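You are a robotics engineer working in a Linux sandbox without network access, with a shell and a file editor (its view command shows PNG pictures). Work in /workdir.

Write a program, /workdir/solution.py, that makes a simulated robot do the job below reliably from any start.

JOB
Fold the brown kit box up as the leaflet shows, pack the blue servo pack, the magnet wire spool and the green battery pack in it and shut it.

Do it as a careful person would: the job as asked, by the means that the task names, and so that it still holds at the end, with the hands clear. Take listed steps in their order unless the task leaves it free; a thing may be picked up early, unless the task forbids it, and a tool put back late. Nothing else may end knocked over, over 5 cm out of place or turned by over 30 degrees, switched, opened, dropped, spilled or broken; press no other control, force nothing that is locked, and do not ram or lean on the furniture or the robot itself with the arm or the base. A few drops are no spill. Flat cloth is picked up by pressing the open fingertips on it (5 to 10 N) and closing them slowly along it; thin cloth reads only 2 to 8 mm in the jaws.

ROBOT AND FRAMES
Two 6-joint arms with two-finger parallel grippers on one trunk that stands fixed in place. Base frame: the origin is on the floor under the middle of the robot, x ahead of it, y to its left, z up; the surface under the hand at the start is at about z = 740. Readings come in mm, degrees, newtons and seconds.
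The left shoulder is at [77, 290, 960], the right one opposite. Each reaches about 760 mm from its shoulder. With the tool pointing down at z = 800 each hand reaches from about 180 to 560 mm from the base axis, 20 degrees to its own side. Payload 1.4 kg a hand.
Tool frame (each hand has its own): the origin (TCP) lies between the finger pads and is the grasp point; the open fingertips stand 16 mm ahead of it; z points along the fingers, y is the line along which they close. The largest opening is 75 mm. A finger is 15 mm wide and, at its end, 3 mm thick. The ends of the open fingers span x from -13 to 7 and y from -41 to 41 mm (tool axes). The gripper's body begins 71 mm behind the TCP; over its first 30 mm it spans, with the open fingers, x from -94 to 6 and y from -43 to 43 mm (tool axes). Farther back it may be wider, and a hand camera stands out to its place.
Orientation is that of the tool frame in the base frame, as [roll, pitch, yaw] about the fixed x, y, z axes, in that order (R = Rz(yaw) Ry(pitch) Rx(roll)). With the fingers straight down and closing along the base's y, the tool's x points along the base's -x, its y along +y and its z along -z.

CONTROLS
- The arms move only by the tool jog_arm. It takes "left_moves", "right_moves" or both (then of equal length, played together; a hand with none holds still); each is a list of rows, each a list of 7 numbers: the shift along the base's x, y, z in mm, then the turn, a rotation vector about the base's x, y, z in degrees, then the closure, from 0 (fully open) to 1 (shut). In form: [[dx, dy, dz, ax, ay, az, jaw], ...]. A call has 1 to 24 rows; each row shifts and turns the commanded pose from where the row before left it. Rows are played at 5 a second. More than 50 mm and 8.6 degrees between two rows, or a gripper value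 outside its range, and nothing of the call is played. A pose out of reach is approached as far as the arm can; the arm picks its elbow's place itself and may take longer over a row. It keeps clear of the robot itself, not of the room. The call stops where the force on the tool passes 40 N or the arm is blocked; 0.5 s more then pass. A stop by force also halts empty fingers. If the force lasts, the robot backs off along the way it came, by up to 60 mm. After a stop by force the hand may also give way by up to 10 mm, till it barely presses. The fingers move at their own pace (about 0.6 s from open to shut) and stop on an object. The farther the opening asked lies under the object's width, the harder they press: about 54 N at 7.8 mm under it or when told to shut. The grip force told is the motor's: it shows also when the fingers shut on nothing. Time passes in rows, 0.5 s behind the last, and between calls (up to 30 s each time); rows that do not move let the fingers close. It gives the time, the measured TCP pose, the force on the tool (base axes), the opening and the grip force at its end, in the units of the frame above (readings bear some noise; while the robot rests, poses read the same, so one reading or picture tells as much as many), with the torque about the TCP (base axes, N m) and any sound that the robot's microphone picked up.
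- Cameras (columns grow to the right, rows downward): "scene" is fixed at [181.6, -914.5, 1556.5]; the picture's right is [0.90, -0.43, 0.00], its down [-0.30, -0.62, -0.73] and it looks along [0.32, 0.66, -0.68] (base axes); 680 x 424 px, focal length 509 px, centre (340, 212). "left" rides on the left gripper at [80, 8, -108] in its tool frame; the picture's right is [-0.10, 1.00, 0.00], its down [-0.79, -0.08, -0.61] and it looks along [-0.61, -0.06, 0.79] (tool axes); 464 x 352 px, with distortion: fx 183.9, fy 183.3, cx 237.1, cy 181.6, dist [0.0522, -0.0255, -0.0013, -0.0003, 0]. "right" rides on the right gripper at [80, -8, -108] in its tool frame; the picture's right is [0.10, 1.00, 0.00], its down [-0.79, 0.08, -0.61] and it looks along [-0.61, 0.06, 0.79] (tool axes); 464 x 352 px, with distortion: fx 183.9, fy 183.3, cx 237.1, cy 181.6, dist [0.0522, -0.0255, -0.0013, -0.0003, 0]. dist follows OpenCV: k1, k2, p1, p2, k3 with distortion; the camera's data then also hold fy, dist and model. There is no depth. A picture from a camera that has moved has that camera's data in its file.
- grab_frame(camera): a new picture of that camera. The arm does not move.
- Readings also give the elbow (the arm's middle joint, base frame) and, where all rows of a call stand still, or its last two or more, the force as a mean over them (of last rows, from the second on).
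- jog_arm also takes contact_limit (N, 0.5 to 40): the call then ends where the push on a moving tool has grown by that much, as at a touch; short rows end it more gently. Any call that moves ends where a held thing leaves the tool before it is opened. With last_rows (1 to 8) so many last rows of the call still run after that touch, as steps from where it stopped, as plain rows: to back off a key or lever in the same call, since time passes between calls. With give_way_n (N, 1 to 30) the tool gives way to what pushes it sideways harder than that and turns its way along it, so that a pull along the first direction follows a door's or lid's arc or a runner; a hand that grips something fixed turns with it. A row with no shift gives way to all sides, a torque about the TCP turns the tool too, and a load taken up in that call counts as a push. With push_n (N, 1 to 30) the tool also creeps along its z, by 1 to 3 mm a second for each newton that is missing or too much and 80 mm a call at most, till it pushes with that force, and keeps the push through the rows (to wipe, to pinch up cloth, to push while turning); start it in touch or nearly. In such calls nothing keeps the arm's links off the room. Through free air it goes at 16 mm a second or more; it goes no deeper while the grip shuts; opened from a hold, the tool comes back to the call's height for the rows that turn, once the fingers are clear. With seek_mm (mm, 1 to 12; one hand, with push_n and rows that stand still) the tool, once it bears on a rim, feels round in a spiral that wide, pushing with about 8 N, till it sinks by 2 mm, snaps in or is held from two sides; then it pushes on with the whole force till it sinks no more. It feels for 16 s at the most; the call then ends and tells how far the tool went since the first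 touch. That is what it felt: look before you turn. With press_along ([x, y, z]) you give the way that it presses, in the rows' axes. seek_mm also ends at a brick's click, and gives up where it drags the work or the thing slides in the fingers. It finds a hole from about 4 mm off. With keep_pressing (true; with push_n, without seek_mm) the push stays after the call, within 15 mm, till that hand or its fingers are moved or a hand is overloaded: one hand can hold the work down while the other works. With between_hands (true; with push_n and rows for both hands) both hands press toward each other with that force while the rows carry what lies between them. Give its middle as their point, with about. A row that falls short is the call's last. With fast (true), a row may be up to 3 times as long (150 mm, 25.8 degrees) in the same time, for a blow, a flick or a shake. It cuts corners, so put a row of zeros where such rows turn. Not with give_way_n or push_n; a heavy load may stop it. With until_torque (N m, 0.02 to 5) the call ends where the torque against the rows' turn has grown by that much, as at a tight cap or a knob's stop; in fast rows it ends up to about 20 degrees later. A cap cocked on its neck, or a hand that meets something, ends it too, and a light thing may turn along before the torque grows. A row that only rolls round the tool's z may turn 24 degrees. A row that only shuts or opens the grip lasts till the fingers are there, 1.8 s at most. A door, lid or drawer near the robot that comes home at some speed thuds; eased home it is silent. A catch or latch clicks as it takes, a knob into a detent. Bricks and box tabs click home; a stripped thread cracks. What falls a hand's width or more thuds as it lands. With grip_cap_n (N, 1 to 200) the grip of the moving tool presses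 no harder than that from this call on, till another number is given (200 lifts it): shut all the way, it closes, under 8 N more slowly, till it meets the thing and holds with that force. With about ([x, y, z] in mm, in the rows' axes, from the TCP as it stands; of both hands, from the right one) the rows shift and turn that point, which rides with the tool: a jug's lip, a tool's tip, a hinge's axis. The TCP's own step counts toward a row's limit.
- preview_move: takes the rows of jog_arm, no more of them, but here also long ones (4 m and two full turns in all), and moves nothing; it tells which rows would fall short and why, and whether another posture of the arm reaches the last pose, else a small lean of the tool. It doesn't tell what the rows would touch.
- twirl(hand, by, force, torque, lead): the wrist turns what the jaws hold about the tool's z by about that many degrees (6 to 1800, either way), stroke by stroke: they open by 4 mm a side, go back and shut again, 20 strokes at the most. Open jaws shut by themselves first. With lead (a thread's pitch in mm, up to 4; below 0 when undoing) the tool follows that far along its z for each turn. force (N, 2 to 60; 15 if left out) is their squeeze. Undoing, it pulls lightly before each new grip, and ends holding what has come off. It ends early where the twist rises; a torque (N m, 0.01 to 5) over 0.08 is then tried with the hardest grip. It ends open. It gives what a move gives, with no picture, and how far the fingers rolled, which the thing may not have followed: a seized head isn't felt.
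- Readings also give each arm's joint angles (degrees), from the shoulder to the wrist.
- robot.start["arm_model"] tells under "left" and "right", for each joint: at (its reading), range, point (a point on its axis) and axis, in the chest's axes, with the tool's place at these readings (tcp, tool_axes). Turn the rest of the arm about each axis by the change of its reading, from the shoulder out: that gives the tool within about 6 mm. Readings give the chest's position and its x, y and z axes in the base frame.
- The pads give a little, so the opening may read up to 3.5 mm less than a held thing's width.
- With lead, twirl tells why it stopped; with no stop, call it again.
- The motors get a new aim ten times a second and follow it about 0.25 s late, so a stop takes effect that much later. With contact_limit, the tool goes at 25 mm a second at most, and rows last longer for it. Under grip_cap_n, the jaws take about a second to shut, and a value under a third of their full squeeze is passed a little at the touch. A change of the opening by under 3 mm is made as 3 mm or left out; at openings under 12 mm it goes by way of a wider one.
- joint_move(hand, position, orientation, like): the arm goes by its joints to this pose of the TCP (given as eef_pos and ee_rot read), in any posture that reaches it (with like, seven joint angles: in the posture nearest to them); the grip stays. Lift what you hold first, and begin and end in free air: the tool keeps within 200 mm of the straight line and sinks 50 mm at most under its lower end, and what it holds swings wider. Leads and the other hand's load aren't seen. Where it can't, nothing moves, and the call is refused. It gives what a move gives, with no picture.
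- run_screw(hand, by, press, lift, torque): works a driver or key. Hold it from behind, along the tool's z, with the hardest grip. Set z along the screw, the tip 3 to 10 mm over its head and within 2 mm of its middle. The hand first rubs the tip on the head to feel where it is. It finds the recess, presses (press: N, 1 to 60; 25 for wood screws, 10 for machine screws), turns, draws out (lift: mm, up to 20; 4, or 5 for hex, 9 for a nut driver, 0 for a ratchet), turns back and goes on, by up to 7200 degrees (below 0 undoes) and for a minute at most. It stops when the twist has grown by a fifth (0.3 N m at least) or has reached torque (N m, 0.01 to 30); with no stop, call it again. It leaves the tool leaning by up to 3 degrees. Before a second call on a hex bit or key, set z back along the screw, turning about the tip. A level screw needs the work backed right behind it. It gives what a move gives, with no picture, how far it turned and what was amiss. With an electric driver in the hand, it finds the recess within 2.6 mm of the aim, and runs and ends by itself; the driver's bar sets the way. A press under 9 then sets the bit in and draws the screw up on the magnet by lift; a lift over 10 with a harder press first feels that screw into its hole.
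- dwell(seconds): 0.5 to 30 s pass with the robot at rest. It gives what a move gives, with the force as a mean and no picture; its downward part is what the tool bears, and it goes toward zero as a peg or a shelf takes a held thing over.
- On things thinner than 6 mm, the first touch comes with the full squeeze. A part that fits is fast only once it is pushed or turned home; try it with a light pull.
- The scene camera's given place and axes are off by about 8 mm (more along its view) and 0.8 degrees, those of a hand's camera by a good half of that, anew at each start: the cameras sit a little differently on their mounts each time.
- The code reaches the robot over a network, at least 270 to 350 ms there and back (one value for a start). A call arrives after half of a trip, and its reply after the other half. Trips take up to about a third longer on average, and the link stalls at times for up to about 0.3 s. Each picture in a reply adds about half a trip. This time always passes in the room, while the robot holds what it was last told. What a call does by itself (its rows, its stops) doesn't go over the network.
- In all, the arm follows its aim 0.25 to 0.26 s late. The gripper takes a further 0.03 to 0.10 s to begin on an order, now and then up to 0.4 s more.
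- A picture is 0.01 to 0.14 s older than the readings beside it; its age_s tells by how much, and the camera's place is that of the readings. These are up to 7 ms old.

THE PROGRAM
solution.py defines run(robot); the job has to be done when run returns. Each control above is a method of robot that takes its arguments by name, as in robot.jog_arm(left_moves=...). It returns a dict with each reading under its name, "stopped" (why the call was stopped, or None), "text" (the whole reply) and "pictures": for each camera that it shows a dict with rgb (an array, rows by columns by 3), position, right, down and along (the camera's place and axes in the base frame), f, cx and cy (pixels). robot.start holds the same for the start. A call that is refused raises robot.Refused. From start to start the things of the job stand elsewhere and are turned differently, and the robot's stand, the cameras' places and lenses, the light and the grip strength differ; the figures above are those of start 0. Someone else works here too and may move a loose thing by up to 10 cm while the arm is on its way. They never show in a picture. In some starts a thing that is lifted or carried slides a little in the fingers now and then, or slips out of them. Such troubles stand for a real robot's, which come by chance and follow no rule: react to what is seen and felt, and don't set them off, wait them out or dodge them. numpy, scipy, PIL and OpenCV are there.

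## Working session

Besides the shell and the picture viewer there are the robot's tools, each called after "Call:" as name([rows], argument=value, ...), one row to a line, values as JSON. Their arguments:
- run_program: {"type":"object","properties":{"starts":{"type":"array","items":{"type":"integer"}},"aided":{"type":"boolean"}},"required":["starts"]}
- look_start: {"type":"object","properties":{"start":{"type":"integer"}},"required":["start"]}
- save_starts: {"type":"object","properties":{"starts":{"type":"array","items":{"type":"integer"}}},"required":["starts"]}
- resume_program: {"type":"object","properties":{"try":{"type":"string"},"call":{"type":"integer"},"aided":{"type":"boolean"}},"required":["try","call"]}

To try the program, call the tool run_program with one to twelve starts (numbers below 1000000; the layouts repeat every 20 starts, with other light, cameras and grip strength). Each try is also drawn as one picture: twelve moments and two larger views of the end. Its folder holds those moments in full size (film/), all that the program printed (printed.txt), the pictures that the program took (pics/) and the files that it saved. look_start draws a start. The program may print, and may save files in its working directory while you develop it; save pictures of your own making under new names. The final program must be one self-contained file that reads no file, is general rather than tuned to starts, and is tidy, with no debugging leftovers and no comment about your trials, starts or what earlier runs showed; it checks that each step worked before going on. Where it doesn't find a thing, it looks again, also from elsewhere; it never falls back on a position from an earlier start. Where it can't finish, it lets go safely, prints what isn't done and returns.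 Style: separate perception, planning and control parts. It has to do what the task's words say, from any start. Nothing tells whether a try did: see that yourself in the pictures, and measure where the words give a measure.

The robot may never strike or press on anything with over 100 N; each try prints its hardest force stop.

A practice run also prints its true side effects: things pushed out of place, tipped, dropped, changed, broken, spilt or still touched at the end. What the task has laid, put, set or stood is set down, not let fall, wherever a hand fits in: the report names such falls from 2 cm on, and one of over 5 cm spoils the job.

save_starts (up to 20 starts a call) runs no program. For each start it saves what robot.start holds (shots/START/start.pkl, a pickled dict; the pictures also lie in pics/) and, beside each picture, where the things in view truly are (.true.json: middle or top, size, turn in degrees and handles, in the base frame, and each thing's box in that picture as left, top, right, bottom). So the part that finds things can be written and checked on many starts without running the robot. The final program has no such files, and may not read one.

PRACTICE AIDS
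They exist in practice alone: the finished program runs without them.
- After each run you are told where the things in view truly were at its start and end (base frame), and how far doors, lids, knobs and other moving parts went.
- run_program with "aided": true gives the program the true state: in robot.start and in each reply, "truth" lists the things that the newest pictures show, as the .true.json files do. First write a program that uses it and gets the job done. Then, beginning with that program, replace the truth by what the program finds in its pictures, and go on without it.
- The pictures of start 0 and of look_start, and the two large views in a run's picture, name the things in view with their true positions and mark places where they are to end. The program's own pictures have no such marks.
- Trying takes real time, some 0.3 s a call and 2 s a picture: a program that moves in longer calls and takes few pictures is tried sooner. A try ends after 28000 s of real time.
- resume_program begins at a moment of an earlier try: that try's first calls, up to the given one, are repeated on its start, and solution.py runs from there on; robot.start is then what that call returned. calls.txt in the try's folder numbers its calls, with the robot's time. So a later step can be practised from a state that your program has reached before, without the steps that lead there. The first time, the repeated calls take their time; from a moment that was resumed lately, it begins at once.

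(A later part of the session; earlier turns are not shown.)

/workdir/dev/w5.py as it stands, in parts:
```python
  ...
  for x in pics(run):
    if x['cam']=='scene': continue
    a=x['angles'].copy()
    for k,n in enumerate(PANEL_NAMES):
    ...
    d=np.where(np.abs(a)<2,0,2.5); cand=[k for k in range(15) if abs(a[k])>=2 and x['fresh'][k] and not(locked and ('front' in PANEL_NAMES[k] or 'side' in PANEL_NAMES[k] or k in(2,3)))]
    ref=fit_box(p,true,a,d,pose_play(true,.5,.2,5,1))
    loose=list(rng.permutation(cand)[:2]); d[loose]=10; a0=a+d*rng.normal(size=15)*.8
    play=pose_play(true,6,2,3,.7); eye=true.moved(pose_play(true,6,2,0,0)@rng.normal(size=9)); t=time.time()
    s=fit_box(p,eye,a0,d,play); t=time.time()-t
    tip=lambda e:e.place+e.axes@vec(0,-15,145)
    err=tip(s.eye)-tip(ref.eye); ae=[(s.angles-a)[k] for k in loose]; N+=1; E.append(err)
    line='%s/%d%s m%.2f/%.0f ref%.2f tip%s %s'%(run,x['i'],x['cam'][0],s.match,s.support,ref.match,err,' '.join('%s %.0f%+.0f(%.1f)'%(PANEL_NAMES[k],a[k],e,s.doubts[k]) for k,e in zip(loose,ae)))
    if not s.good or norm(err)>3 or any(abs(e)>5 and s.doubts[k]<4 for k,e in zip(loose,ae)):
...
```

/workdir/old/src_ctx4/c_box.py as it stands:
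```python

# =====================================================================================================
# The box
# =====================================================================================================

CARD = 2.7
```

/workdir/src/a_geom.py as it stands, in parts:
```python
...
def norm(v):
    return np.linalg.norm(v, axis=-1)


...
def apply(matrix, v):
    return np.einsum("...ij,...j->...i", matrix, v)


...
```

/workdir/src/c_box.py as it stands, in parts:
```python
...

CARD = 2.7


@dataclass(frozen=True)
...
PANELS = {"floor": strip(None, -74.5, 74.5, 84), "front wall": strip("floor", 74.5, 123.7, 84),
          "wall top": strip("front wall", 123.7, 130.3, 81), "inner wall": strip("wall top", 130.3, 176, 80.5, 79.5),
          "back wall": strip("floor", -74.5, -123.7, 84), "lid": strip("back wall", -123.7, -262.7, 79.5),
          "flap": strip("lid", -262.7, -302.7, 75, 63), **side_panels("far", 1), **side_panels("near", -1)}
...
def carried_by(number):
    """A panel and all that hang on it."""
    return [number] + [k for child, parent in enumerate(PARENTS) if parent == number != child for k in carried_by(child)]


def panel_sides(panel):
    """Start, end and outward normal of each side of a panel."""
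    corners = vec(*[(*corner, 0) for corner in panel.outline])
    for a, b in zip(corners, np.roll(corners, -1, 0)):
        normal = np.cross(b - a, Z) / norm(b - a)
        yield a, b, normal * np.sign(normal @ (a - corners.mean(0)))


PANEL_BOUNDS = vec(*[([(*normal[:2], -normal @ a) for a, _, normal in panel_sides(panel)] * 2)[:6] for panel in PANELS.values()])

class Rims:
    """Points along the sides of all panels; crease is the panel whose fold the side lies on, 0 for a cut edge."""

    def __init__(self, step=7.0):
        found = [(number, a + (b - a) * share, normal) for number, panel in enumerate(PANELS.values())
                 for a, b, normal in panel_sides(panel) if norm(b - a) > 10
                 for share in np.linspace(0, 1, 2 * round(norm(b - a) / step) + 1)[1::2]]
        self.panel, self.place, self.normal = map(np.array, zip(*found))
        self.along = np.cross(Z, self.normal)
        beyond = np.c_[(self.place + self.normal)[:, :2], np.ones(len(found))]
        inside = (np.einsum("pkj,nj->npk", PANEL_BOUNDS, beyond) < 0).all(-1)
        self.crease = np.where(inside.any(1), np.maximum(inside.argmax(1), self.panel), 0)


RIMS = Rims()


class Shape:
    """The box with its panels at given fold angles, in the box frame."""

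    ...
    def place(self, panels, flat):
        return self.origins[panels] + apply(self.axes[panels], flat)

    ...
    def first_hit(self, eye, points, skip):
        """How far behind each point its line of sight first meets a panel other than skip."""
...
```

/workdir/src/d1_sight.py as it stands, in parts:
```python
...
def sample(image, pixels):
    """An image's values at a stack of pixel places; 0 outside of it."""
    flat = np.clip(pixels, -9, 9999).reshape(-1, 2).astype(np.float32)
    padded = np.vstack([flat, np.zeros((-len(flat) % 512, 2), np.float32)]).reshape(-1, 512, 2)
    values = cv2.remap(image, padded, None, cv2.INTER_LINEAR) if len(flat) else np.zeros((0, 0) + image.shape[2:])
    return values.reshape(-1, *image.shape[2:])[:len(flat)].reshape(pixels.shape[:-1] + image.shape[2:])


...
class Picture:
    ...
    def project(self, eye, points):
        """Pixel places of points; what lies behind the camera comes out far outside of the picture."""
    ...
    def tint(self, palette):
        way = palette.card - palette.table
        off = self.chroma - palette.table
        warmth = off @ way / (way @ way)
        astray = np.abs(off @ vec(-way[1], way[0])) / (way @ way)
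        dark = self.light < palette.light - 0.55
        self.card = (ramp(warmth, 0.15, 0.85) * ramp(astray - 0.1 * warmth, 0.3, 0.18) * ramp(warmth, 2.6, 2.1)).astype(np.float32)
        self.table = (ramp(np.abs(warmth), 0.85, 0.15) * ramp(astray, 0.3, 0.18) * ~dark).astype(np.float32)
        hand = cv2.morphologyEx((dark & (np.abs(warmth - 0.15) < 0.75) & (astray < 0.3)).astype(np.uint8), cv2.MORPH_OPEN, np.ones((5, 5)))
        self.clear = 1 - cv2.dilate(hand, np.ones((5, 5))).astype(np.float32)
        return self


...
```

View /workdir/view/a.png

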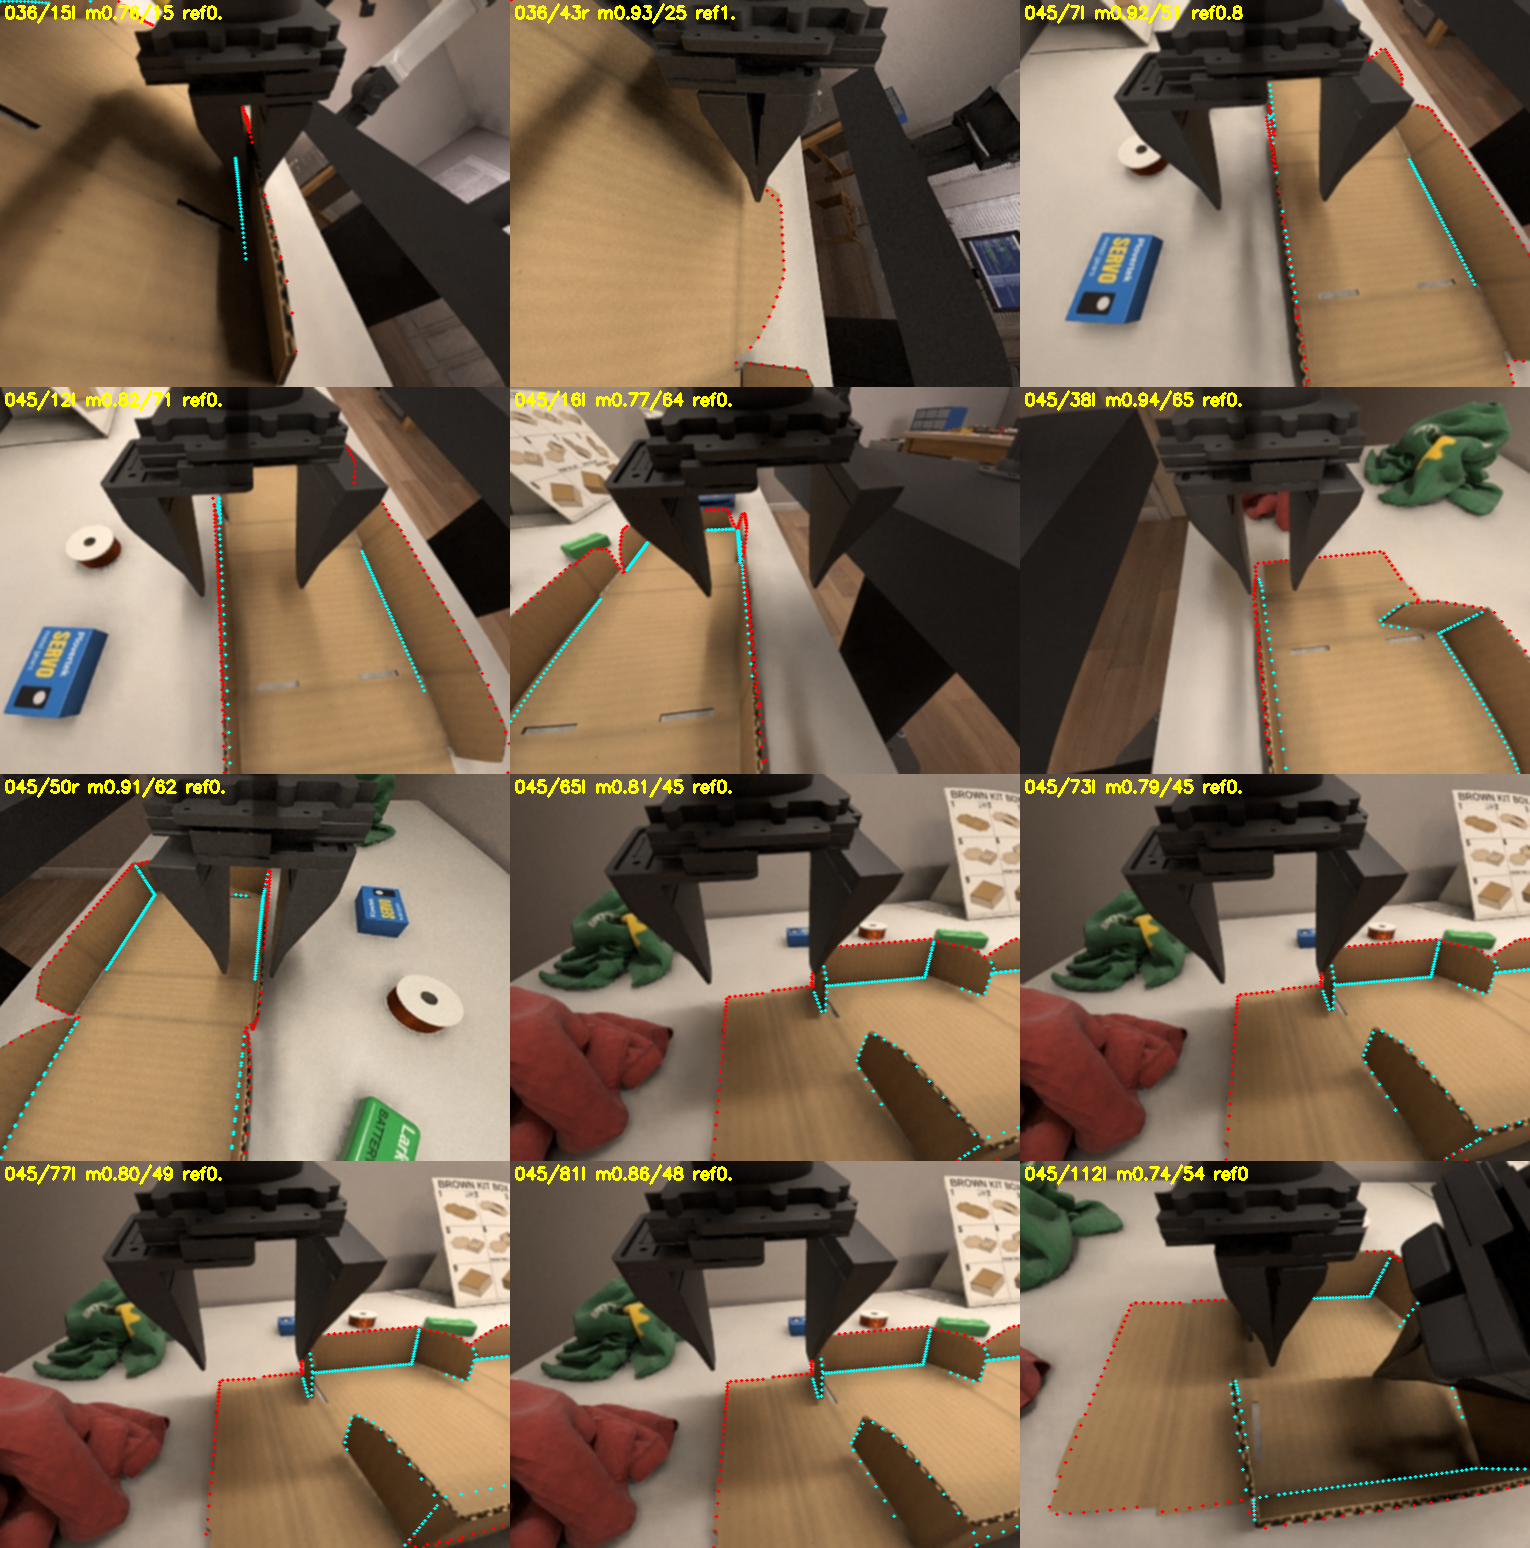

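```bash
cd /workdir; python - <<'E'
s=open('src/d1_sight.py').read()
s=s.replace("cv2.MORPH_OPEN, np.ones((5, 5)))","cv2.MORPH_OPEN, np.ones((9, 9)))").replace("cv2.dilate(hand, np.ones((5, 5)))","cv2.dilate(hand, np.ones((7, 7)))")
open('src/d1_sight.py','w').write(s)
s=open('src/c_box.py').read()
a=s.index("class Rims:"); b=s.index("RIMS = Rims()")
s=s[:a]+'''class Rims:
    """Points along the sides of all panels, and on the slots in the floor and their ends.  crease is the panel
    whose fold a point lies on, or 0."""

    def __init__(self, step=7.0):
        sides = [(number, a + (b - a) * share, normal) for number, panel in enumerate(PANELS.values())
                 for a, b, normal in panel_sides(panel) if norm(b - a) > 10
                 for share in np.linspace(0, 1, 2 * round(norm(b - a) / step) + 1)[1::2]]
        slots = [(0, vec(side * x, SLOT_Y, 1), Y) for side in (-1, 1) for x in np.linspace(*SLOT_ENDS, 7)[1:-1]]
        ends = [(0, vec(side * x, SLOT_Y, 1), side * way * X) for side in (-1, 1) for x, way in zip(SLOT_ENDS, (1, -1))]
        self.panel, self.place, self.normal = map(np.array, zip(*sides, *slots, *ends))
        self.along = np.cross(Z, self.normal)
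        self.slot, self.slot_end = (np.repeat([0, 1, 2], [len(sides), len(slots), len(ends)]) == k for k in (1, 2))
        beyond = np.c_[(self.place + self.normal)[:, :2], np.ones(len(self.place))]
        inside = (np.einsum("pkj,nj->npk", PANEL_BOUNDS, beyond) < 0).all(-1)
        self.crease = np.where(inside.any(1), np.maximum(inside.argmax(1), self.panel), 0)


'''+s[b:]
s=s.replace("CARD = 2.7\n","CARD = 2.7\nSLOT_Y, SLOT_ENDS = 68.0, (28.0, 64.0)\n")
open('src/c_box.py','w').write(s)
E
cat > src/d2_fit.py <<'E'


# =====================================================================================================
# Perception: the box in a picture
# =====================================================================================================

KNOWN = 4.0    # a fold that is known to within this many degrees helps to place the box
ALL_PANELS = list(range(len(PANELS)))


class Edges:
    """The rim points of a shape that a camera sees.  Those with no card behind them make the outline."""

    def __init__(self, picture, eye, shape, panels):
        keep = np.isin(RIMS.panel, panels) & ((RIMS.crease == 0) | (np.abs(shape.angles[RIMS.crease]) > 25))
        panel, flat, crease, slot, end = RIMS.panel[keep], RIMS.place[keep], RIMS.crease[keep] > 0, RIMS.slot[keep], RIMS.slot_end[keep]
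        axes, middle = shape.axes[panel], shape.place(panel, flat)
        outward, along = apply(axes, RIMS.normal[keep]), apply(axes, RIMS.along[keep])
        across = np.cross(along, middle - eye.place)
        across *= (np.sign((across * outward).sum(-1)) / norm(across))[:, None]
        slant = (across * axes[..., 2]).sum(-1)
        face = np.sign(slant)[:, None] * CARD / 2 * Z
        behind = shape.first_hit(eye.place, shape.place(panel, flat + face) + 4 * across, panel)
        outline = (behind > 1000) & ~slot & ~end
        hidden = shape.first_hit(eye.place, middle, panel) < np.where(crease, -5, -1)
        flat = flat + face * outline[:, None]
        points = shape.place(panel, flat)
        pixels = picture.project(eye, points)
        run, aside = (picture.project(eye, points + way) - pixels for way in (along, across))
        normal = run[:, ::-1] * vec(1, -1) / np.maximum(norm(run), 1e-6)[:, None]
        scale = (aside * normal).sum(-1)
        band = 1.2 + CARD / 2 * np.abs(scale) * np.where(slot, 1, np.abs(slant) * ~crease)
        weight = np.minimum(norm(run), 1) * np.select([end, outline | slot, crease], [2.5, 1, 0.3], 0.7)
        keep = ~hidden & (outline | crease | slot | end | (behind > 6))
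        self.panel, self.flat, self.points, self.across, self.pixels, self.normal, self.band, self.weight, self.outline, self.slot, self.end = (
            values[keep] for values in (panel, flat, points, across, pixels, normal * np.sign(scale)[:, None], band, weight, outline, slot, end))

    def profiles(self, picture, offsets):
        """How well the picture shows each edge at these offsets (-1 to 1), and whether that place can be seen."""
        def at(image, beside):
            return sample(image, self.pixels[:, None] + self.normal[:, None] * (offsets + beside)[..., None])

        band, outline, slot, end = (values[:, None] for values in (self.band, self.outline, self.slot, self.end))
        border = np.maximum(at(picture.card, -1.5) - at(picture.card, 1.5),
                            (at(picture.table, 1.5) - at(picture.table, -1.5)) * at(picture.card, -2 * band))
        before, on, after = (at(picture.light, way * band) for way in (-1, 0, 1))
        on_card = np.minimum(at(picture.card, -band - 1), at(picture.card, band + 1))
        line = np.tanh((np.abs(before - on) + np.abs(after - on)) / 0.3) * on_card
        gap = np.maximum(1 - at(picture.card, 0), np.tanh(np.abs(on - (before + after) / 2) / 0.2)) * on_card
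        fit = np.select([end, outline, slot], [border, border - 0.5 * at(picture.table, -3), gap],
                        line - 0.5 * (at(picture.table, -band - 2) + at(picture.table, band + 2)))
        return fit, at(picture.clear, 0)

    def evidence(self, picture):
        fit, seen = self.profiles(picture, vec(-1, 0, 1))
        return ((fit.max(1) - 0.3) * seen[:, 1]) @ self.weight


def pose_play(eye, slide, spin, shift, tilt, pivot=None):
    """The twists of a camera that a slid box and a camera that is off its given pose can make, one per column."""
    lever = -(eye.place if pivot is None else pivot)
    return np.column_stack([np.r_[slide * X, ZERO], np.r_[slide * Y, ZERO], np.r_[ZERO, spin * Z]]
                           + [np.r_[shift * axis, ZERO] for axis in (X, Y, Z)]
                           + [np.r_[np.cross(np.radians(tilt) * axis, lever), tilt * axis] for axis in (X, Y, Z)])


@dataclass
class Sighting:
    """The camera's pose in the box frame and the folds, how far they are in doubt, and how much of the outline
    was found where it belongs."""
    eye: Eye
    play: np.ndarray
    angles: np.ndarray
    doubts: np.ndarray
    support: float = 0.0
    match: float = 0.0

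    @property
    def good(self):
        return self.match > 0.6 and self.support > 12

    def doubt_at(self, point):
        """How far a point that is fixed to the camera may be off on the table."""
        return norm((self.play[:3].T + np.cross(np.radians(self.play[3:].T), point))[:, :2].ravel())


class BoxFit:
    """Fits an expected sighting to a picture.  The unknowns count in units of their doubt: first the columns
    of the camera's play, then the folds."""

    def __init__(self, picture, expected):
        self.picture, self.expected = picture, expected
        self.free = np.flatnonzero(expected.doubts > 0.2)
        self.twists = expected.play.shape[1]
        self.loose = [k for k in self.free if expected.doubts[k] > KNOWN]
        self.steady = sorted(set(ALL_PANELS) - {k for number in self.loose for k in carried_by(number)})
        self.start = np.zeros(self.twists + len(self.free))

    def eye(self, values):
        return self.expected.eye.moved(values[..., :self.twists] @ self.expected.play.T)

    def shape(self, values):
        angles = self.expected.angles.copy()
        angles[self.free] += self.expected.doubts[self.free] * values[self.twists:]
        return Shape(angles)

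    def edges(self, values, panels=ALL_PANELS):
        return Edges(self.picture, self.eye(values), self.shape(values), panels)

    def slopes(self, values, edges):
        """How far each edge moves in the picture for a unit of each unknown."""
        moved = [self.picture.project(self.eye(step), self.shape(step).place(edges.panel, edges.flat))
                 for step in values + 0.02 * np.eye(len(values))]
        return ((moved - edges.pixels) * edges.normal).sum(-1).T / 0.02

    def align(self, values, panels, count):
        """The likeliest camera pose for the outline, found by sampling ever more narrowly."""
        picture, edges = self.picture, self.edges(values, panels)
        points, across, weight = (column[edges.outline][::2] for column in (edges.points, edges.across, edges.weight))
        side = (picture.card - 0.5 * picture.table - 0.5 * (1 - picture.card)) * picture.clear
        random = np.random.default_rng(0)
        draws = np.vstack([values[:self.twists], 1.3 * random.normal(size=(count, self.twists))])
        for spread, margin in ((0.5, 14), (0.3, 10), (0.18, 7), (0.1, 5), (0.06, 4), (0.035, 3), (0, 2.5)):
            eyes = self.eye(draws)
            inside, outside = (sample(side, picture.project(eyes, points + way * margin * across)) for way in (-1, 1))
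            merit = (np.minimum(inside, 0.3) - np.maximum(outside, -0.3) + np.maximum(inside, 0) * np.maximum(-outside, 0)) @ weight
            best = draws[np.argsort(0.3 * (draws ** 2).sum(-1) - merit)[:count // 40]]
            draws = best[random.integers(len(best), size=count // 2) // 2] + spread * random.normal(size=(count // 2, self.twists))
            draws = np.vstack([best, draws])
        return np.r_[best[0], values[self.twists:]]

    def find_folds(self, values):
        """Search each loose fold through its range, from the floor outward."""
        values = values.copy()
        for number in self.loose:
            later = {k for other in self.loose if other > number for k in carried_by(other)}
            panels = [k for k in carried_by(number) if k not in later]
            index = self.twists + list(self.free).index(number)
            steps = np.arange(-2.6, 2.6, 2 / self.expected.doubts[number])
            merits = [self.edges(np.where(np.arange(len(values)) == index, step, values), panels).evidence(self.picture) for step in steps]
            values[index] = steps[np.argmax(merits - 0.5 * steps ** 2)]
        return values

    def polish(self, values, panels, reaches):
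        """Draw the edges onto the nearest ones in the picture."""
        for reach in reaches:
            edges = self.edges(values, panels)
            offsets = np.arange(-reach, reach + 0.1, 0.5)
            fit, seen = edges.profiles(self.picture, offsets)
            peak = (np.maximum(fit, 0) * seen * np.exp(-0.5 * (offsets / reach) ** 2)) ** 6
            peak *= np.abs(offsets - offsets[peak.argmax(1), None]) <= 2
            offset = peak @ offsets / (peak.sum(1) + 1e-12)
            found = (fit * seen).max(1) > 0.35
            slopes, change = self.slopes(values, edges), 0 * values
            for _ in range(4):
                weight = 0.3 * edges.weight * found / (1 + ((slopes @ change - offset) / (reach / 2.5)) ** 2)
                change = np.linalg.solve(slopes.T @ (weight[:, None] * slopes) + np.eye(len(values)), slopes.T @ (weight * offset) - values)
            values = values + change
        return values

    def sighting(self, values, foreseen=False):
        """What is known at these values; if foreseen, what would be known with all edges found."""
        edges = self.edges(values)
        fit, seen = edges.profiles(self.picture, vec(-1.5, -0.75, 0, 0.75, 1.5))
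        due = edges.weight * (seen.min(1) > 0.9)
        found = due * (foreseen | (fit.max(1) > 0.35))
        slopes = self.slopes(values, edges)
        spread = np.linalg.inv(slopes.T @ (0.1 * found[:, None] * slopes) + np.eye(len(values)))
        doubts = self.expected.doubts.copy()
        doubts[self.free] *= np.sqrt(np.diag(spread)[self.twists:])
        play = self.expected.play @ np.linalg.cholesky(spread[:self.twists, :self.twists])
        support = found @ edges.outline
        return Sighting(self.eye(values), play, self.shape(values).angles, doubts, support, support / max(due @ edges.outline, 1))

    def solve(self, count=600):
        """Try several ways to begin, and keep the fit that explains the picture best."""
        starts = [self.polish(self.align(self.start, self.steady, count), self.steady, (5, 3))]
        if self.loose:
            guess = self.find_folds(self.start)
            starts += [self.align(self.start, ALL_PANELS, count), self.align(guess, ALL_PANELS, count), self.polish(guess, ALL_PANELS, (7, 5))]
        fits = [self.polish(self.find_folds(values), ALL_PANELS, (5, 4, 3, 2.5)) for values in starts]
        return self.sighting(max(fits, key=lambda values: self.edges(values).evidence(self.picture) - 0.5 * values @ values))
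E
python - <<'E'
s=open('/workdir/dev/w5.py').read()
s=s.replace("ref=fit_box(p,true,a,d,pose_play(true,.5,.2,5,1))","ref=BoxFit(p,Sighting(true,pose_play(true,.5,.2,5,1),a,d)).solve()")
s=s.replace("eye=true.moved(","eye=ref.eye.moved(")
s=s.replace("s=fit_box(p,eye,a0,d,play)","s=BoxFit(p,Sighting(eye,play,a0,d)).solve()")
s=s.replace("ref%.2f tip%s %s'%(run,x['i'],x['cam'][0],s.match,s.support,ref.match,err,","ref%.2f tip%s(%.1f) %s'%(run,x['i'],x['cam'][0],s.match,s.support,ref.match,err,s.doubt_at(tip(s.eye)),")
s=s.replace("    if x['cam']=='scene': continue\n","    if x['cam']=='scene' or run=='036': continue\n")
open('/workdir/dev/w5.py','w').write(s)
E
python dev/w5.py 037,045,046,049,054,056,057,058
```

```text
037/7r m0.97/98 ref0.97 tip[ 0.3 -0.3 -0.4](1.3) far side 80-6(2.2) 0.31s
045/7l m0.97/92 ref0.92 tip[ 0.1  1.8 -0.2](1.4) far side 80+8(1.1) far wing 78+12(8.0) 0.49s
045/33l m0.96/95 ref0.95 tip[-1.4 -0.1 -0.9](1.4) far side 82+8(1.6) flap 91+11(10.0) 0.47s
045/85l m0.95/57 ref0.98 tip[-3.1 -0.7  0.3](1.8) far front ear 78+2(1.7) wall top 5-3(4.1) 0.47s
045/112l m0.90/67 ref0.93 tip[ 0.   0.1 -0.3](0.6) near back ear 78+10(3.1) far back ear 81+4(3.8) 0.45s
054/71l m0.90/26 ref0.96 tip[-2.5  4.5  0.1](5.3) far wing 79-15(10.0) flap 91+6(10.0) 0.50s
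054/73l m0.93/14 ref0.93 tip[-2.4 -1.6 -1.6](6.6) far wing 79-4(10.0) flap 91+4(10.0) 0.51s
054/94r m0.00/0 ref0.00 tip[-3.1  3.4 -0. ](13.1) near back ear 88+10(10.0) far back ear 89+5(10.0) 0.51s
054/96r m0.00/0 ref0.00 tip[  4.8 -21.9   0. ](13.3) back wall 15+0(10.0) near back ear 88+5(10.0) 0.57s
054/104r m0.95/131 ref0.85 tip[ 4.   1.8 -1.4](1.2) far back ear 89+3(0.9) near back ear 88-1(10.0) 0.47s
054/124r m0.89/113 ref0.70 tip[ 3.7 -4.3 -3. ](1.1) near back ear 88+7(2.5) back wall 15+2(1.7) 0.52s
056/12r m0.97/113 ref0.97 tip[-0.1  0.1  0.1](1.3) far back ear 89-0(5.4) flap 90+5(1.3) 0.48s
056/54r m0.90/77 ref0.90 tip[-0.3  0.3  0.7](2.2) back wall 38+3(1.6) far back ear 89+5(3.0) 0.57s
056/68l m0.95/36 ref0.98 tip[ 3.  -3.8  0.7](4.3) near wing 91+1(10.0) far back ear 89+5(10.0) 0.53s
056/79l m0.82/45 ref0.83 tip[ 3.1 -0.9  0.1](5.5) near wing 91+7(7.5) flap 49+4(10.0) 0.52s
056/87l m0.86/152 ref0.85 tip[ 0.  -0.2 -0.3](1.2) near back ear 88+3(2.3) far back ear 89+6(3.8) 0.52s
056/91r m0.00/0 ref0.00 tip[ 1.3 -4.3  0. ](13.2) far back ear 89+5(10.0) lid 3-0(10.0) 0.55s
056/93r m0.00/0 ref0.00 tip[ 0.8 -8.7  0. ](13.1) lid 3+5(10.0) far back ear 89+6(10.0) 0.57s
056/114r m0.97/130 ref0.97 tip[-0.1 -0.1  0.3](1.3) near wing 91+17(1.3) flap 77+1(1.9) 0.41s
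057/9r m1.00/123 ref0.98 tip[-0.2  0.3 -0.4](1.1) far back ear 89+5(2.9) flap 90+4(1.6) 0.49s
057/58l m0.78/50 ref0.81 tip[4.1 1.  0.8](4.9) near wing 91-5(7.6) far back ear 89+13(10.0) 0.50s
057/60l m0.83/47 ref0.84 tip[3.3 0.6 0.4](5.2) flap 75+3(10.0) far back ear 89-1(10.0) 0.49s
057/72r m0.00/0 ref0.00 tip[ -8.4 -16.8   0. ](13.0) near back ear 88+4(10.0) far wing 98-1(10.0) 0.50s
057/74r m0.00/0 ref0.00 tip[ -1.  -12.3   0. ](13.2) far wing 98+9(10.0) back wall 35-8(10.0) 0.53s
057/92r m0.79/163 ref0.81 tip[-0.3 -4.6  2.3](1.8) flap 100-6(2.0) back wall 85-9(1.8) 0.53s
057/101r m0.94/180 ref0.83 tip[-0.  -0.9 -0. ](1.5) near wing 90-6(0.7) lid 92-5(1.8) 0.50s
058/14r m0.85/124 ref0.85 tip[-0.1 -0.7 -0. ](1.7) near wing 91+23(1.3) back wall 90-1(1.6) 0.51s
058/24r m0.82/129 ref0.87 tip[-0.2 -1.2 -0.7](1.3) far wing 95+4(10.0) near wing 90-12(1.0) 0.45s
107 28 [0.4 0.4 0.4]
```

```bash
cd /workdir; ls; wc -l src/*.py dev/*.py; ls runs | tail -20
```

```text
dev
o
old
pics
runs
shots
solution.py
src
start0
t.py
view
    88 src/a_geom.py
    91 src/b_kin.py
   112 src/c_box.py
    97 src/d1_sight.py
   182 src/d2_fit.py
   346 src/e_plan.py
   208 src/f_ctrl.py
   147 src/g_job.py
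    25 dev/blk.py
    17 dev/blk2.py
    17 dev/cfit.py
    39 dev/cfit2.py
    47 dev/cfit3.py
    48 dev/cfit4.py
     4 dev/chk.py
    22 dev/cm.py
    14 dev/cmd.py
    41 dev/csamp.py
    33 dev/csamp2.py
    12 dev/cval.py
    30 dev/data.py
    22 dev/dry.py
    11 dev/fr.py
   153 dev/hook.py
    25 dev/kfit.py
    30 dev/kin0.py
    28 dev/kin1.py
    21 dev/kp.py
    29 dev/kp2.py
    12 dev/lay.py
    18 dev/lg.py
    64 dev/p1.py
    73 dev/p2.py
     9 dev/rw.py
    18 dev/sheet.py
    21 dev/sol_fold.py
    12 dev/tips.py
    13 dev/tr.py
    59 dev/v0.py
    28 dev/v1.py
    14 dev/v2.py
    23 dev/v3.py
    27 dev/v4.py
    32 dev/v5.py
    18 dev/v6.py
    20 dev/w0.py
     6 dev/w1.py
    12 dev/w2.py
    10 dev/w3.py
    17 dev/w4.py
    26 dev/w5.py
    40 dev/x0.py
   118 dev/x1.py
   120 dev/x2.py
    36 dev/x3.py
  2785 total
047_start15
048_start15
049_start15
050_start15
051_start15
052_start15
053_start15
054_start15
055_start15
056_start15
057_start15
058_start15
059_start1
059_start10
059_start12
059_start17
059_start18
059_start3
059_start6
059_start9
```

```bash
cd /workdir; cat src/a_geom.py src/b_kin.py src/c_box.py
```

```text
"""Fold the kit box, pack the three parts in it and shut it.

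Units are mm, degrees and newtons.  The box frame has its origin on the table under the middle of the box's
floor; its x points to the far side wall and its y to the front (the wall that is rolled over).
"""
import re
from dataclasses import dataclass

import cv2
import numpy as np
from scipy.spatial.transform import Rotation

# =====================================================================================================
# Geometry
# =====================================================================================================

TABLE_Z = 740.0
X, Y, Z = np.eye(3)
ZERO = np.zeros(3)
DOWN = np.diag([-1.0, 1.0, -1.0])


class Failed(Exception):
    """A step of the job could not be done."""


def vec(*values):
    return np.array(values, float)


def cos(angle):
    return np.cos(np.radians(angle))


def sin(angle):
    return np.sin(np.radians(angle))


def wrap(angle, period=360.0):
    return (angle + period / 2) % period - period / 2


def norm(v):
    return np.linalg.norm(v, axis=-1)


def heading(v):
    return np.degrees(np.arctan2(v[..., 1], v[..., 0]))


def turn(axis, angle=1.0):
    """Rotation matrices for the rotation vectors axis * angle."""
    w = np.asarray(axis, float) * np.asarray(angle, float)[..., None]
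    return Rotation.from_rotvec(w.reshape(-1, 3), degrees=True).as_matrix().reshape(w.shape + (3,))


def turn_of(matrix):
    return Rotation.from_matrix(matrix).as_rotvec(degrees=True)


def apply(matrix, v):
    return np.einsum("...ij,...j->...i", matrix, v)


def tool_axes(yaw, tilt=ZERO):
    """Fingers down and turned by yaw, then the hand's top leant along the level vector tilt by its length."""
    return turn(np.cross(Z, tilt)) @ turn(Z, yaw) @ DOWN


@dataclass
class Frame:
    """A level frame, given in the base frame."""
    origin: np.ndarray
    yaw: float

    @property
    def axes(self):
        return turn(Z, self.yaw)

    def to_base(self, p):
        return self.origin + apply(self.axes, p)

    def from_base(self, p):
        return apply(self.axes.T, p - self.origin)


BASE = Frame(vec(0, 0, TABLE_Z), 0.0)


# =====================================================================================================
# The arms: kinematics, compliance and the room they take up.  All of it works on stacks of poses.
# =====================================================================================================

SHOULDER = {"left": vec(60, 300, 960), "right": vec(60, -300, 960)}
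WRIST_TO_TCP = vec(44, 0, 166.25)
UPPER_ARM, FOREARM, WRIST_LINK = vec(0, 0, 264), vec(-60, 0, 245), vec(0, 0, 74)
JOINT_LOW, JOINT_HIGH = vec(-140, -88, 2, -88, -88, -118), vec(140, 118, 175, 88, 88, 118)
JOINT_STIFFNESS = vec(76, 76, 76, 13, 13, 10)       # N m / rad
JOINT_FRICTION = vec(0.25, 1.2, 0.8, 0.9, 0.55, 0.5)  # lag in degrees
SHELF_FRONT, SHELF_BOTTOM, SHELF_TOP = 160.0, 792.0, 864.0

# Balls that outline an arm: link (0 tool, 1 and 2 wrist, 3 forearm, 4 upper arm), centre in its axes, radius.
BALL_PAIRS = [(0, -5, 40, 29, 6), (0, 6, 51, -29, 6), (0, 1, 60, -66, 5), (0, -54, 55, -28, 3), (0, -95, 14, -101, 3),
              (0, -52, 63, -76, 3), (0, -91, 59, -59, 5), (0, -21, 30, -23, 6), (2, -84, 20, -4, 12),
              (2, -9, 19, -71, 29), (3, -15, 27, -12, 21), (3, 63, 21, -242, 37), (3, 15, 42, -215, 40)]
BALL_SINGLES = [(0, -16, 7, -115, 17), (0, -44, -2, -92, 10), (0, 95, 2, -125, 10), (0, 39, -4, -127, 4),
                (0, 90, -4, -107, 4), (0, -89, 8, -62, 8), (1, -3, 1, 12, 30), (1, -4, -1, -15, 29), (2, 11, 0, 32, 21),
                (2, -68, 0, 11, 29), (2, -67, -1, -21, 31), (2, 0, 0, -58, 46), (2, -39, 0, -29, 31),
                (3, -13, 1, 6, 32), (3, -2, 0, -32, 43), (3, 0, 0, -89, 35), (3, 0, 0, -135, 32), (3, 0, 0, -185, 30),
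                (4, 3, 0, -54, 45), (4, 2, 1, -110, 36)]
BALLS = np.vstack([BALL_PAIRS, np.multiply(BALL_PAIRS, [1, 1, -1, 1, 1]), BALL_SINGLES]).astype(float)
BEHIND_FINGERS = (BALLS[:, 0] > 0) | (BALLS[:, 3] < -50)
BALL_REACH = (BALLS[:, 4:] + BALLS[:, 4]).astype(np.float32)


def solve_joints(hand, position, axes):
    """Joint angles for TCP poses, and roughly how many mm are left to the end of the arm's range."""
    wrist = position - apply(axes, WRIST_TO_TCP) - SHOULDER[hand]
    swing = heading(wrist)
    m = turn(Z, -swing) @ axes
    pitch = np.degrees(np.arctan2(m[..., 0, 2], m[..., 2, 2])) % 360
    r = norm(wrist[..., :2]) - 20 - WRIST_LINK[2] * sin(pitch)
    z = wrist[..., 2] - WRIST_LINK[2] * cos(pitch)
    upper, fore = norm(UPPER_ARM), norm(FOREARM)
    bend = np.arccos(np.clip((r * r + z * z - upper ** 2 - fore ** 2) / (2 * upper * fore), -1, 1))
    lift = np.degrees(np.arctan2(r, z) - np.arctan2(fore * np.sin(bend), upper + fore * np.cos(bend)))
    elbow = np.degrees(bend + np.arctan2(-FOREARM[0], FOREARM[2]))
    q = np.stack([swing, lift, elbow, pitch - lift - elbow, -np.degrees(np.arcsin(np.clip(m[..., 1, 2], -1, 1))),
                  np.degrees(np.arctan2(m[..., 1, 0], m[..., 1, 1]))], -1)
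    return q, np.minimum(upper + fore - np.hypot(r, z), joint_room(q))


def joint_room(q):
    return 2 * np.minimum(q - JOINT_LOW, JOINT_HIGH - q).min(-1)


def link_frames(hand, q):
    """Places and axes of the six joints' links, from the shoulder out."""
    axes = [turn(Z, q[..., 0])]
    for axis, k in ((Y, 1), (Y, 2), (Y, 3), (X, 4), (Z, 5)):
        axes.append(axes[-1] @ turn(axis, q[..., k]))
    places = [SHOULDER[hand] + 0 * q[..., :3]]
    for link, offset in zip(axes, (20 * X, UPPER_ARM, FOREARM, WRIST_LINK, ZERO)):
        places.append(places[-1] + apply(link, offset))
    return places, axes


def tcp_pose(hand, q):
    places, axes = link_frames(hand, q)
    return places[5] + apply(axes[5], WRIST_TO_TCP), axes[5]


def deflection(hand, q, point, force, torque=ZERO):
    """How far the joints' aim has to lie beyond q for the hand to push with this force at this place."""
    places, axes = link_frames(hand, q)
    torques = [np.sum(link[..., k] * (np.cross(point - place, force) + torque), -1)
               for place, link, k in zip(places, axes, (2, 1, 1, 1, 0, 2))]
    return np.degrees(np.stack(torques, -1) / 1000 / JOINT_STIFFNESS)


def ball_centres(hand, q):
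    places, axes = link_frames(hand, q)
    origins = np.stack([places[5] + apply(axes[5], WRIST_TO_TCP), places[4], places[4], places[3], places[2]], -2)
    link = BALLS[:, 0].astype(int)
    return origins[..., link, :] + apply(np.stack(axes[:0:-1], -3)[..., link, :, :], BALLS[:, 1:4])


def room_to_shelf(centres):
    ahead = np.maximum(centres[..., 0] - SHELF_FRONT, -20)
    beside = np.maximum(centres[..., 2] - SHELF_TOP, SHELF_BOTTOM - centres[..., 2])
    gap = np.where(beside > 0, np.hypot(np.maximum(ahead, 0), beside), np.maximum(ahead, beside))
    return (gap - BALLS[:, 4]).min(-1)


def room_between(a, b):
    a, b = ((centres - SHOULDER["left"]).astype(np.float32) for centres in (a, b))
    square = (a * a).sum(-1)[..., :, None] + (b * b).sum(-1)[..., None, :] - 2 * a @ np.swapaxes(b, -1, -2)
    return (np.sqrt(np.abs(square)) - BALL_REACH).min((-1, -2))



# =====================================================================================================
# The box: panels on creases.  A fold angle is 0 on the flat blank and 90 on the finished box.
# =====================================================================================================

CARD = 2.7
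SLOT_Y, SLOT_ENDS = 68.0, (28.0, 64.0)


@dataclass(frozen=True)
class Panel:
    """hinge is a point of the crease to the parent, out leads from it into the panel; all on the flat blank."""
    parent: str
    hinge: tuple
    out: tuple
    outline: tuple


def strip(parent, start, end, half_width, half_end=None):
    """A panel across the blank."""
    half_end = half_end or half_width
    return Panel(parent, (0, start), (0, np.sign(end - start)), ((half_width, start), (half_end, end), (-half_end, end), (-half_width, start)))


def side_panels(name, side):
    def panel(parent, hinge, out, *outline):
        return Panel(parent, (side * hinge[0], hinge[1]), (side * out[0], out[1]), tuple((side * x, y) for x, y in outline))

    wall = name + " side"
    return {wall: panel("floor", (84, 0), (1, 0), (84, -71.2), (133.4, -71.2), (133.4, 71.2), (84, 71.2)),
            name + " front ear": panel(wall, (0, 71.2), (0, 1), (87, 71.2), (131, 71.2), (131, 112), (120, 129.8), (87, 129.8)),
            name + " back ear": panel(wall, (0, -71.2), (0, -1), (87, -71.2), (131, -71.2), (131, -108), (120, -126.4), (87, -126.4)),
            name + " wing": panel("lid", (79.5, 0), (1, 0), (79.5, -128), (93, -135), (107, -151), (121, -176), (121, -240), (79.5, -256))}


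PANELS = {"floor": strip(None, -74.5, 74.5, 84), "front wall": strip("floor", 74.5, 123.7, 84),
          "wall top": strip("front wall", 123.7, 130.3, 81), "inner wall": strip("wall top", 130.3, 176, 80.5, 79.5),
          "back wall": strip("floor", -74.5, -123.7, 84), "lid": strip("back wall", -123.7, -262.7, 79.5),
          "flap": strip("lid", -262.7, -302.7, 75, 63), **side_panels("far", 1), **side_panels("near", -1)}
PANEL_NAMES = list(PANELS)
PARENTS = [PANEL_NAMES.index(panel.parent or "floor") for panel in PANELS.values()]
HINGES = vec(*[(*panel.hinge, 0) for panel in PANELS.values()])
HINGE_AXES = np.cross([(*panel.out, 0) for panel in PANELS.values()], Z)


def panel_numbers(*names):
    return [PANEL_NAMES.index(name) for name in names]


def carried_by(number):
    """A panel and all that hang on it."""
    return [number] + [k for child, parent in enumerate(PARENTS) if parent == number != child for k in carried_by(child)]


def panel_sides(panel):
    """Start, end and outward normal of each side of a panel."""
    corners = vec(*[(*corner, 0) for corner in panel.outline])
    for a, b in zip(corners, np.roll(corners, -1, 0)):
        normal = np.cross(b - a, Z) / norm(b - a)
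        yield a, b, normal * np.sign(normal @ (a - corners.mean(0)))


PANEL_BOUNDS = vec(*[([(*normal[:2], -normal @ a) for a, _, normal in panel_sides(panel)] * 2)[:6] for panel in PANELS.values()])


class Rims:
    """Points along the sides of all panels, and on the slots in the floor and their ends.  crease is the panel
    whose fold a point lies on, or 0."""

    def __init__(self, step=7.0):
        sides = [(number, a + (b - a) * share, normal) for number, panel in enumerate(PANELS.values())
                 for a, b, normal in panel_sides(panel) if norm(b - a) > 10
                 for share in np.linspace(0, 1, 2 * round(norm(b - a) / step) + 1)[1::2]]
        slots = [(0, vec(side * x, SLOT_Y, 1), Y) for side in (-1, 1) for x in np.linspace(*SLOT_ENDS, 7)[1:-1]]
        ends = [(0, vec(side * x, SLOT_Y, 1), side * way * X) for side in (-1, 1) for x, way in zip(SLOT_ENDS, (1, -1))]
        self.panel, self.place, self.normal = map(np.array, zip(*sides, *slots, *ends))
        self.along = np.cross(Z, self.normal)
        self.slot, self.slot_end = (np.repeat([0, 1, 2], [len(sides), len(slots), len(ends)]) == k for k in (1, 2))
        beyond = np.c_[(self.place + self.normal)[:, :2], np.ones(len(self.place))]
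        inside = (np.einsum("pkj,nj->npk", PANEL_BOUNDS, beyond) < 0).all(-1)
        self.crease = np.where(inside.any(1), np.maximum(inside.argmax(1), self.panel), 0)


RIMS = Rims()


class Shape:
    """The box with its panels at given fold angles, in the box frame."""

    def __init__(self, angles):
        self.angles = angles
        self.axes, self.origins = turn(HINGE_AXES, angles), np.tile(CARD / 2 * Z, (len(PANELS), 1))
        for k, parent in list(enumerate(PARENTS))[1:]:
            self.axes[k] = self.axes[parent] @ self.axes[k]
            self.origins[k] = self.origins[parent] + (self.axes[parent] - self.axes[k]) @ HINGES[k]

    def place(self, panels, flat):
        return self.origins[panels] + apply(self.axes[panels], flat)

    def rim_points(self):
        return self.place(RIMS.panel, RIMS.place)

    def first_hit(self, eye, points, skip):
        """How far behind each point its line of sight first meets a panel other than skip."""
        local_eye = apply(np.swapaxes(self.axes, 1, 2), eye - self.origins)
        rays = (points - eye) @ self.axes
        share = -local_eye[:, 2:] / (rays[..., 2] + 1e-9)
        hits = local_eye[:, None, :2] + share[..., None] * rays[..., :2]
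        inside = (hits @ np.swapaxes(PANEL_BOUNDS[..., :2], 1, 2) + PANEL_BOUNDS[:, None, :, 2] < 0).all(-1) & (share > 0)
        inside[skip, np.arange(len(points))] = False
        return (np.where(inside, share, 99).min(0) - 1) * norm(points - eye)
```

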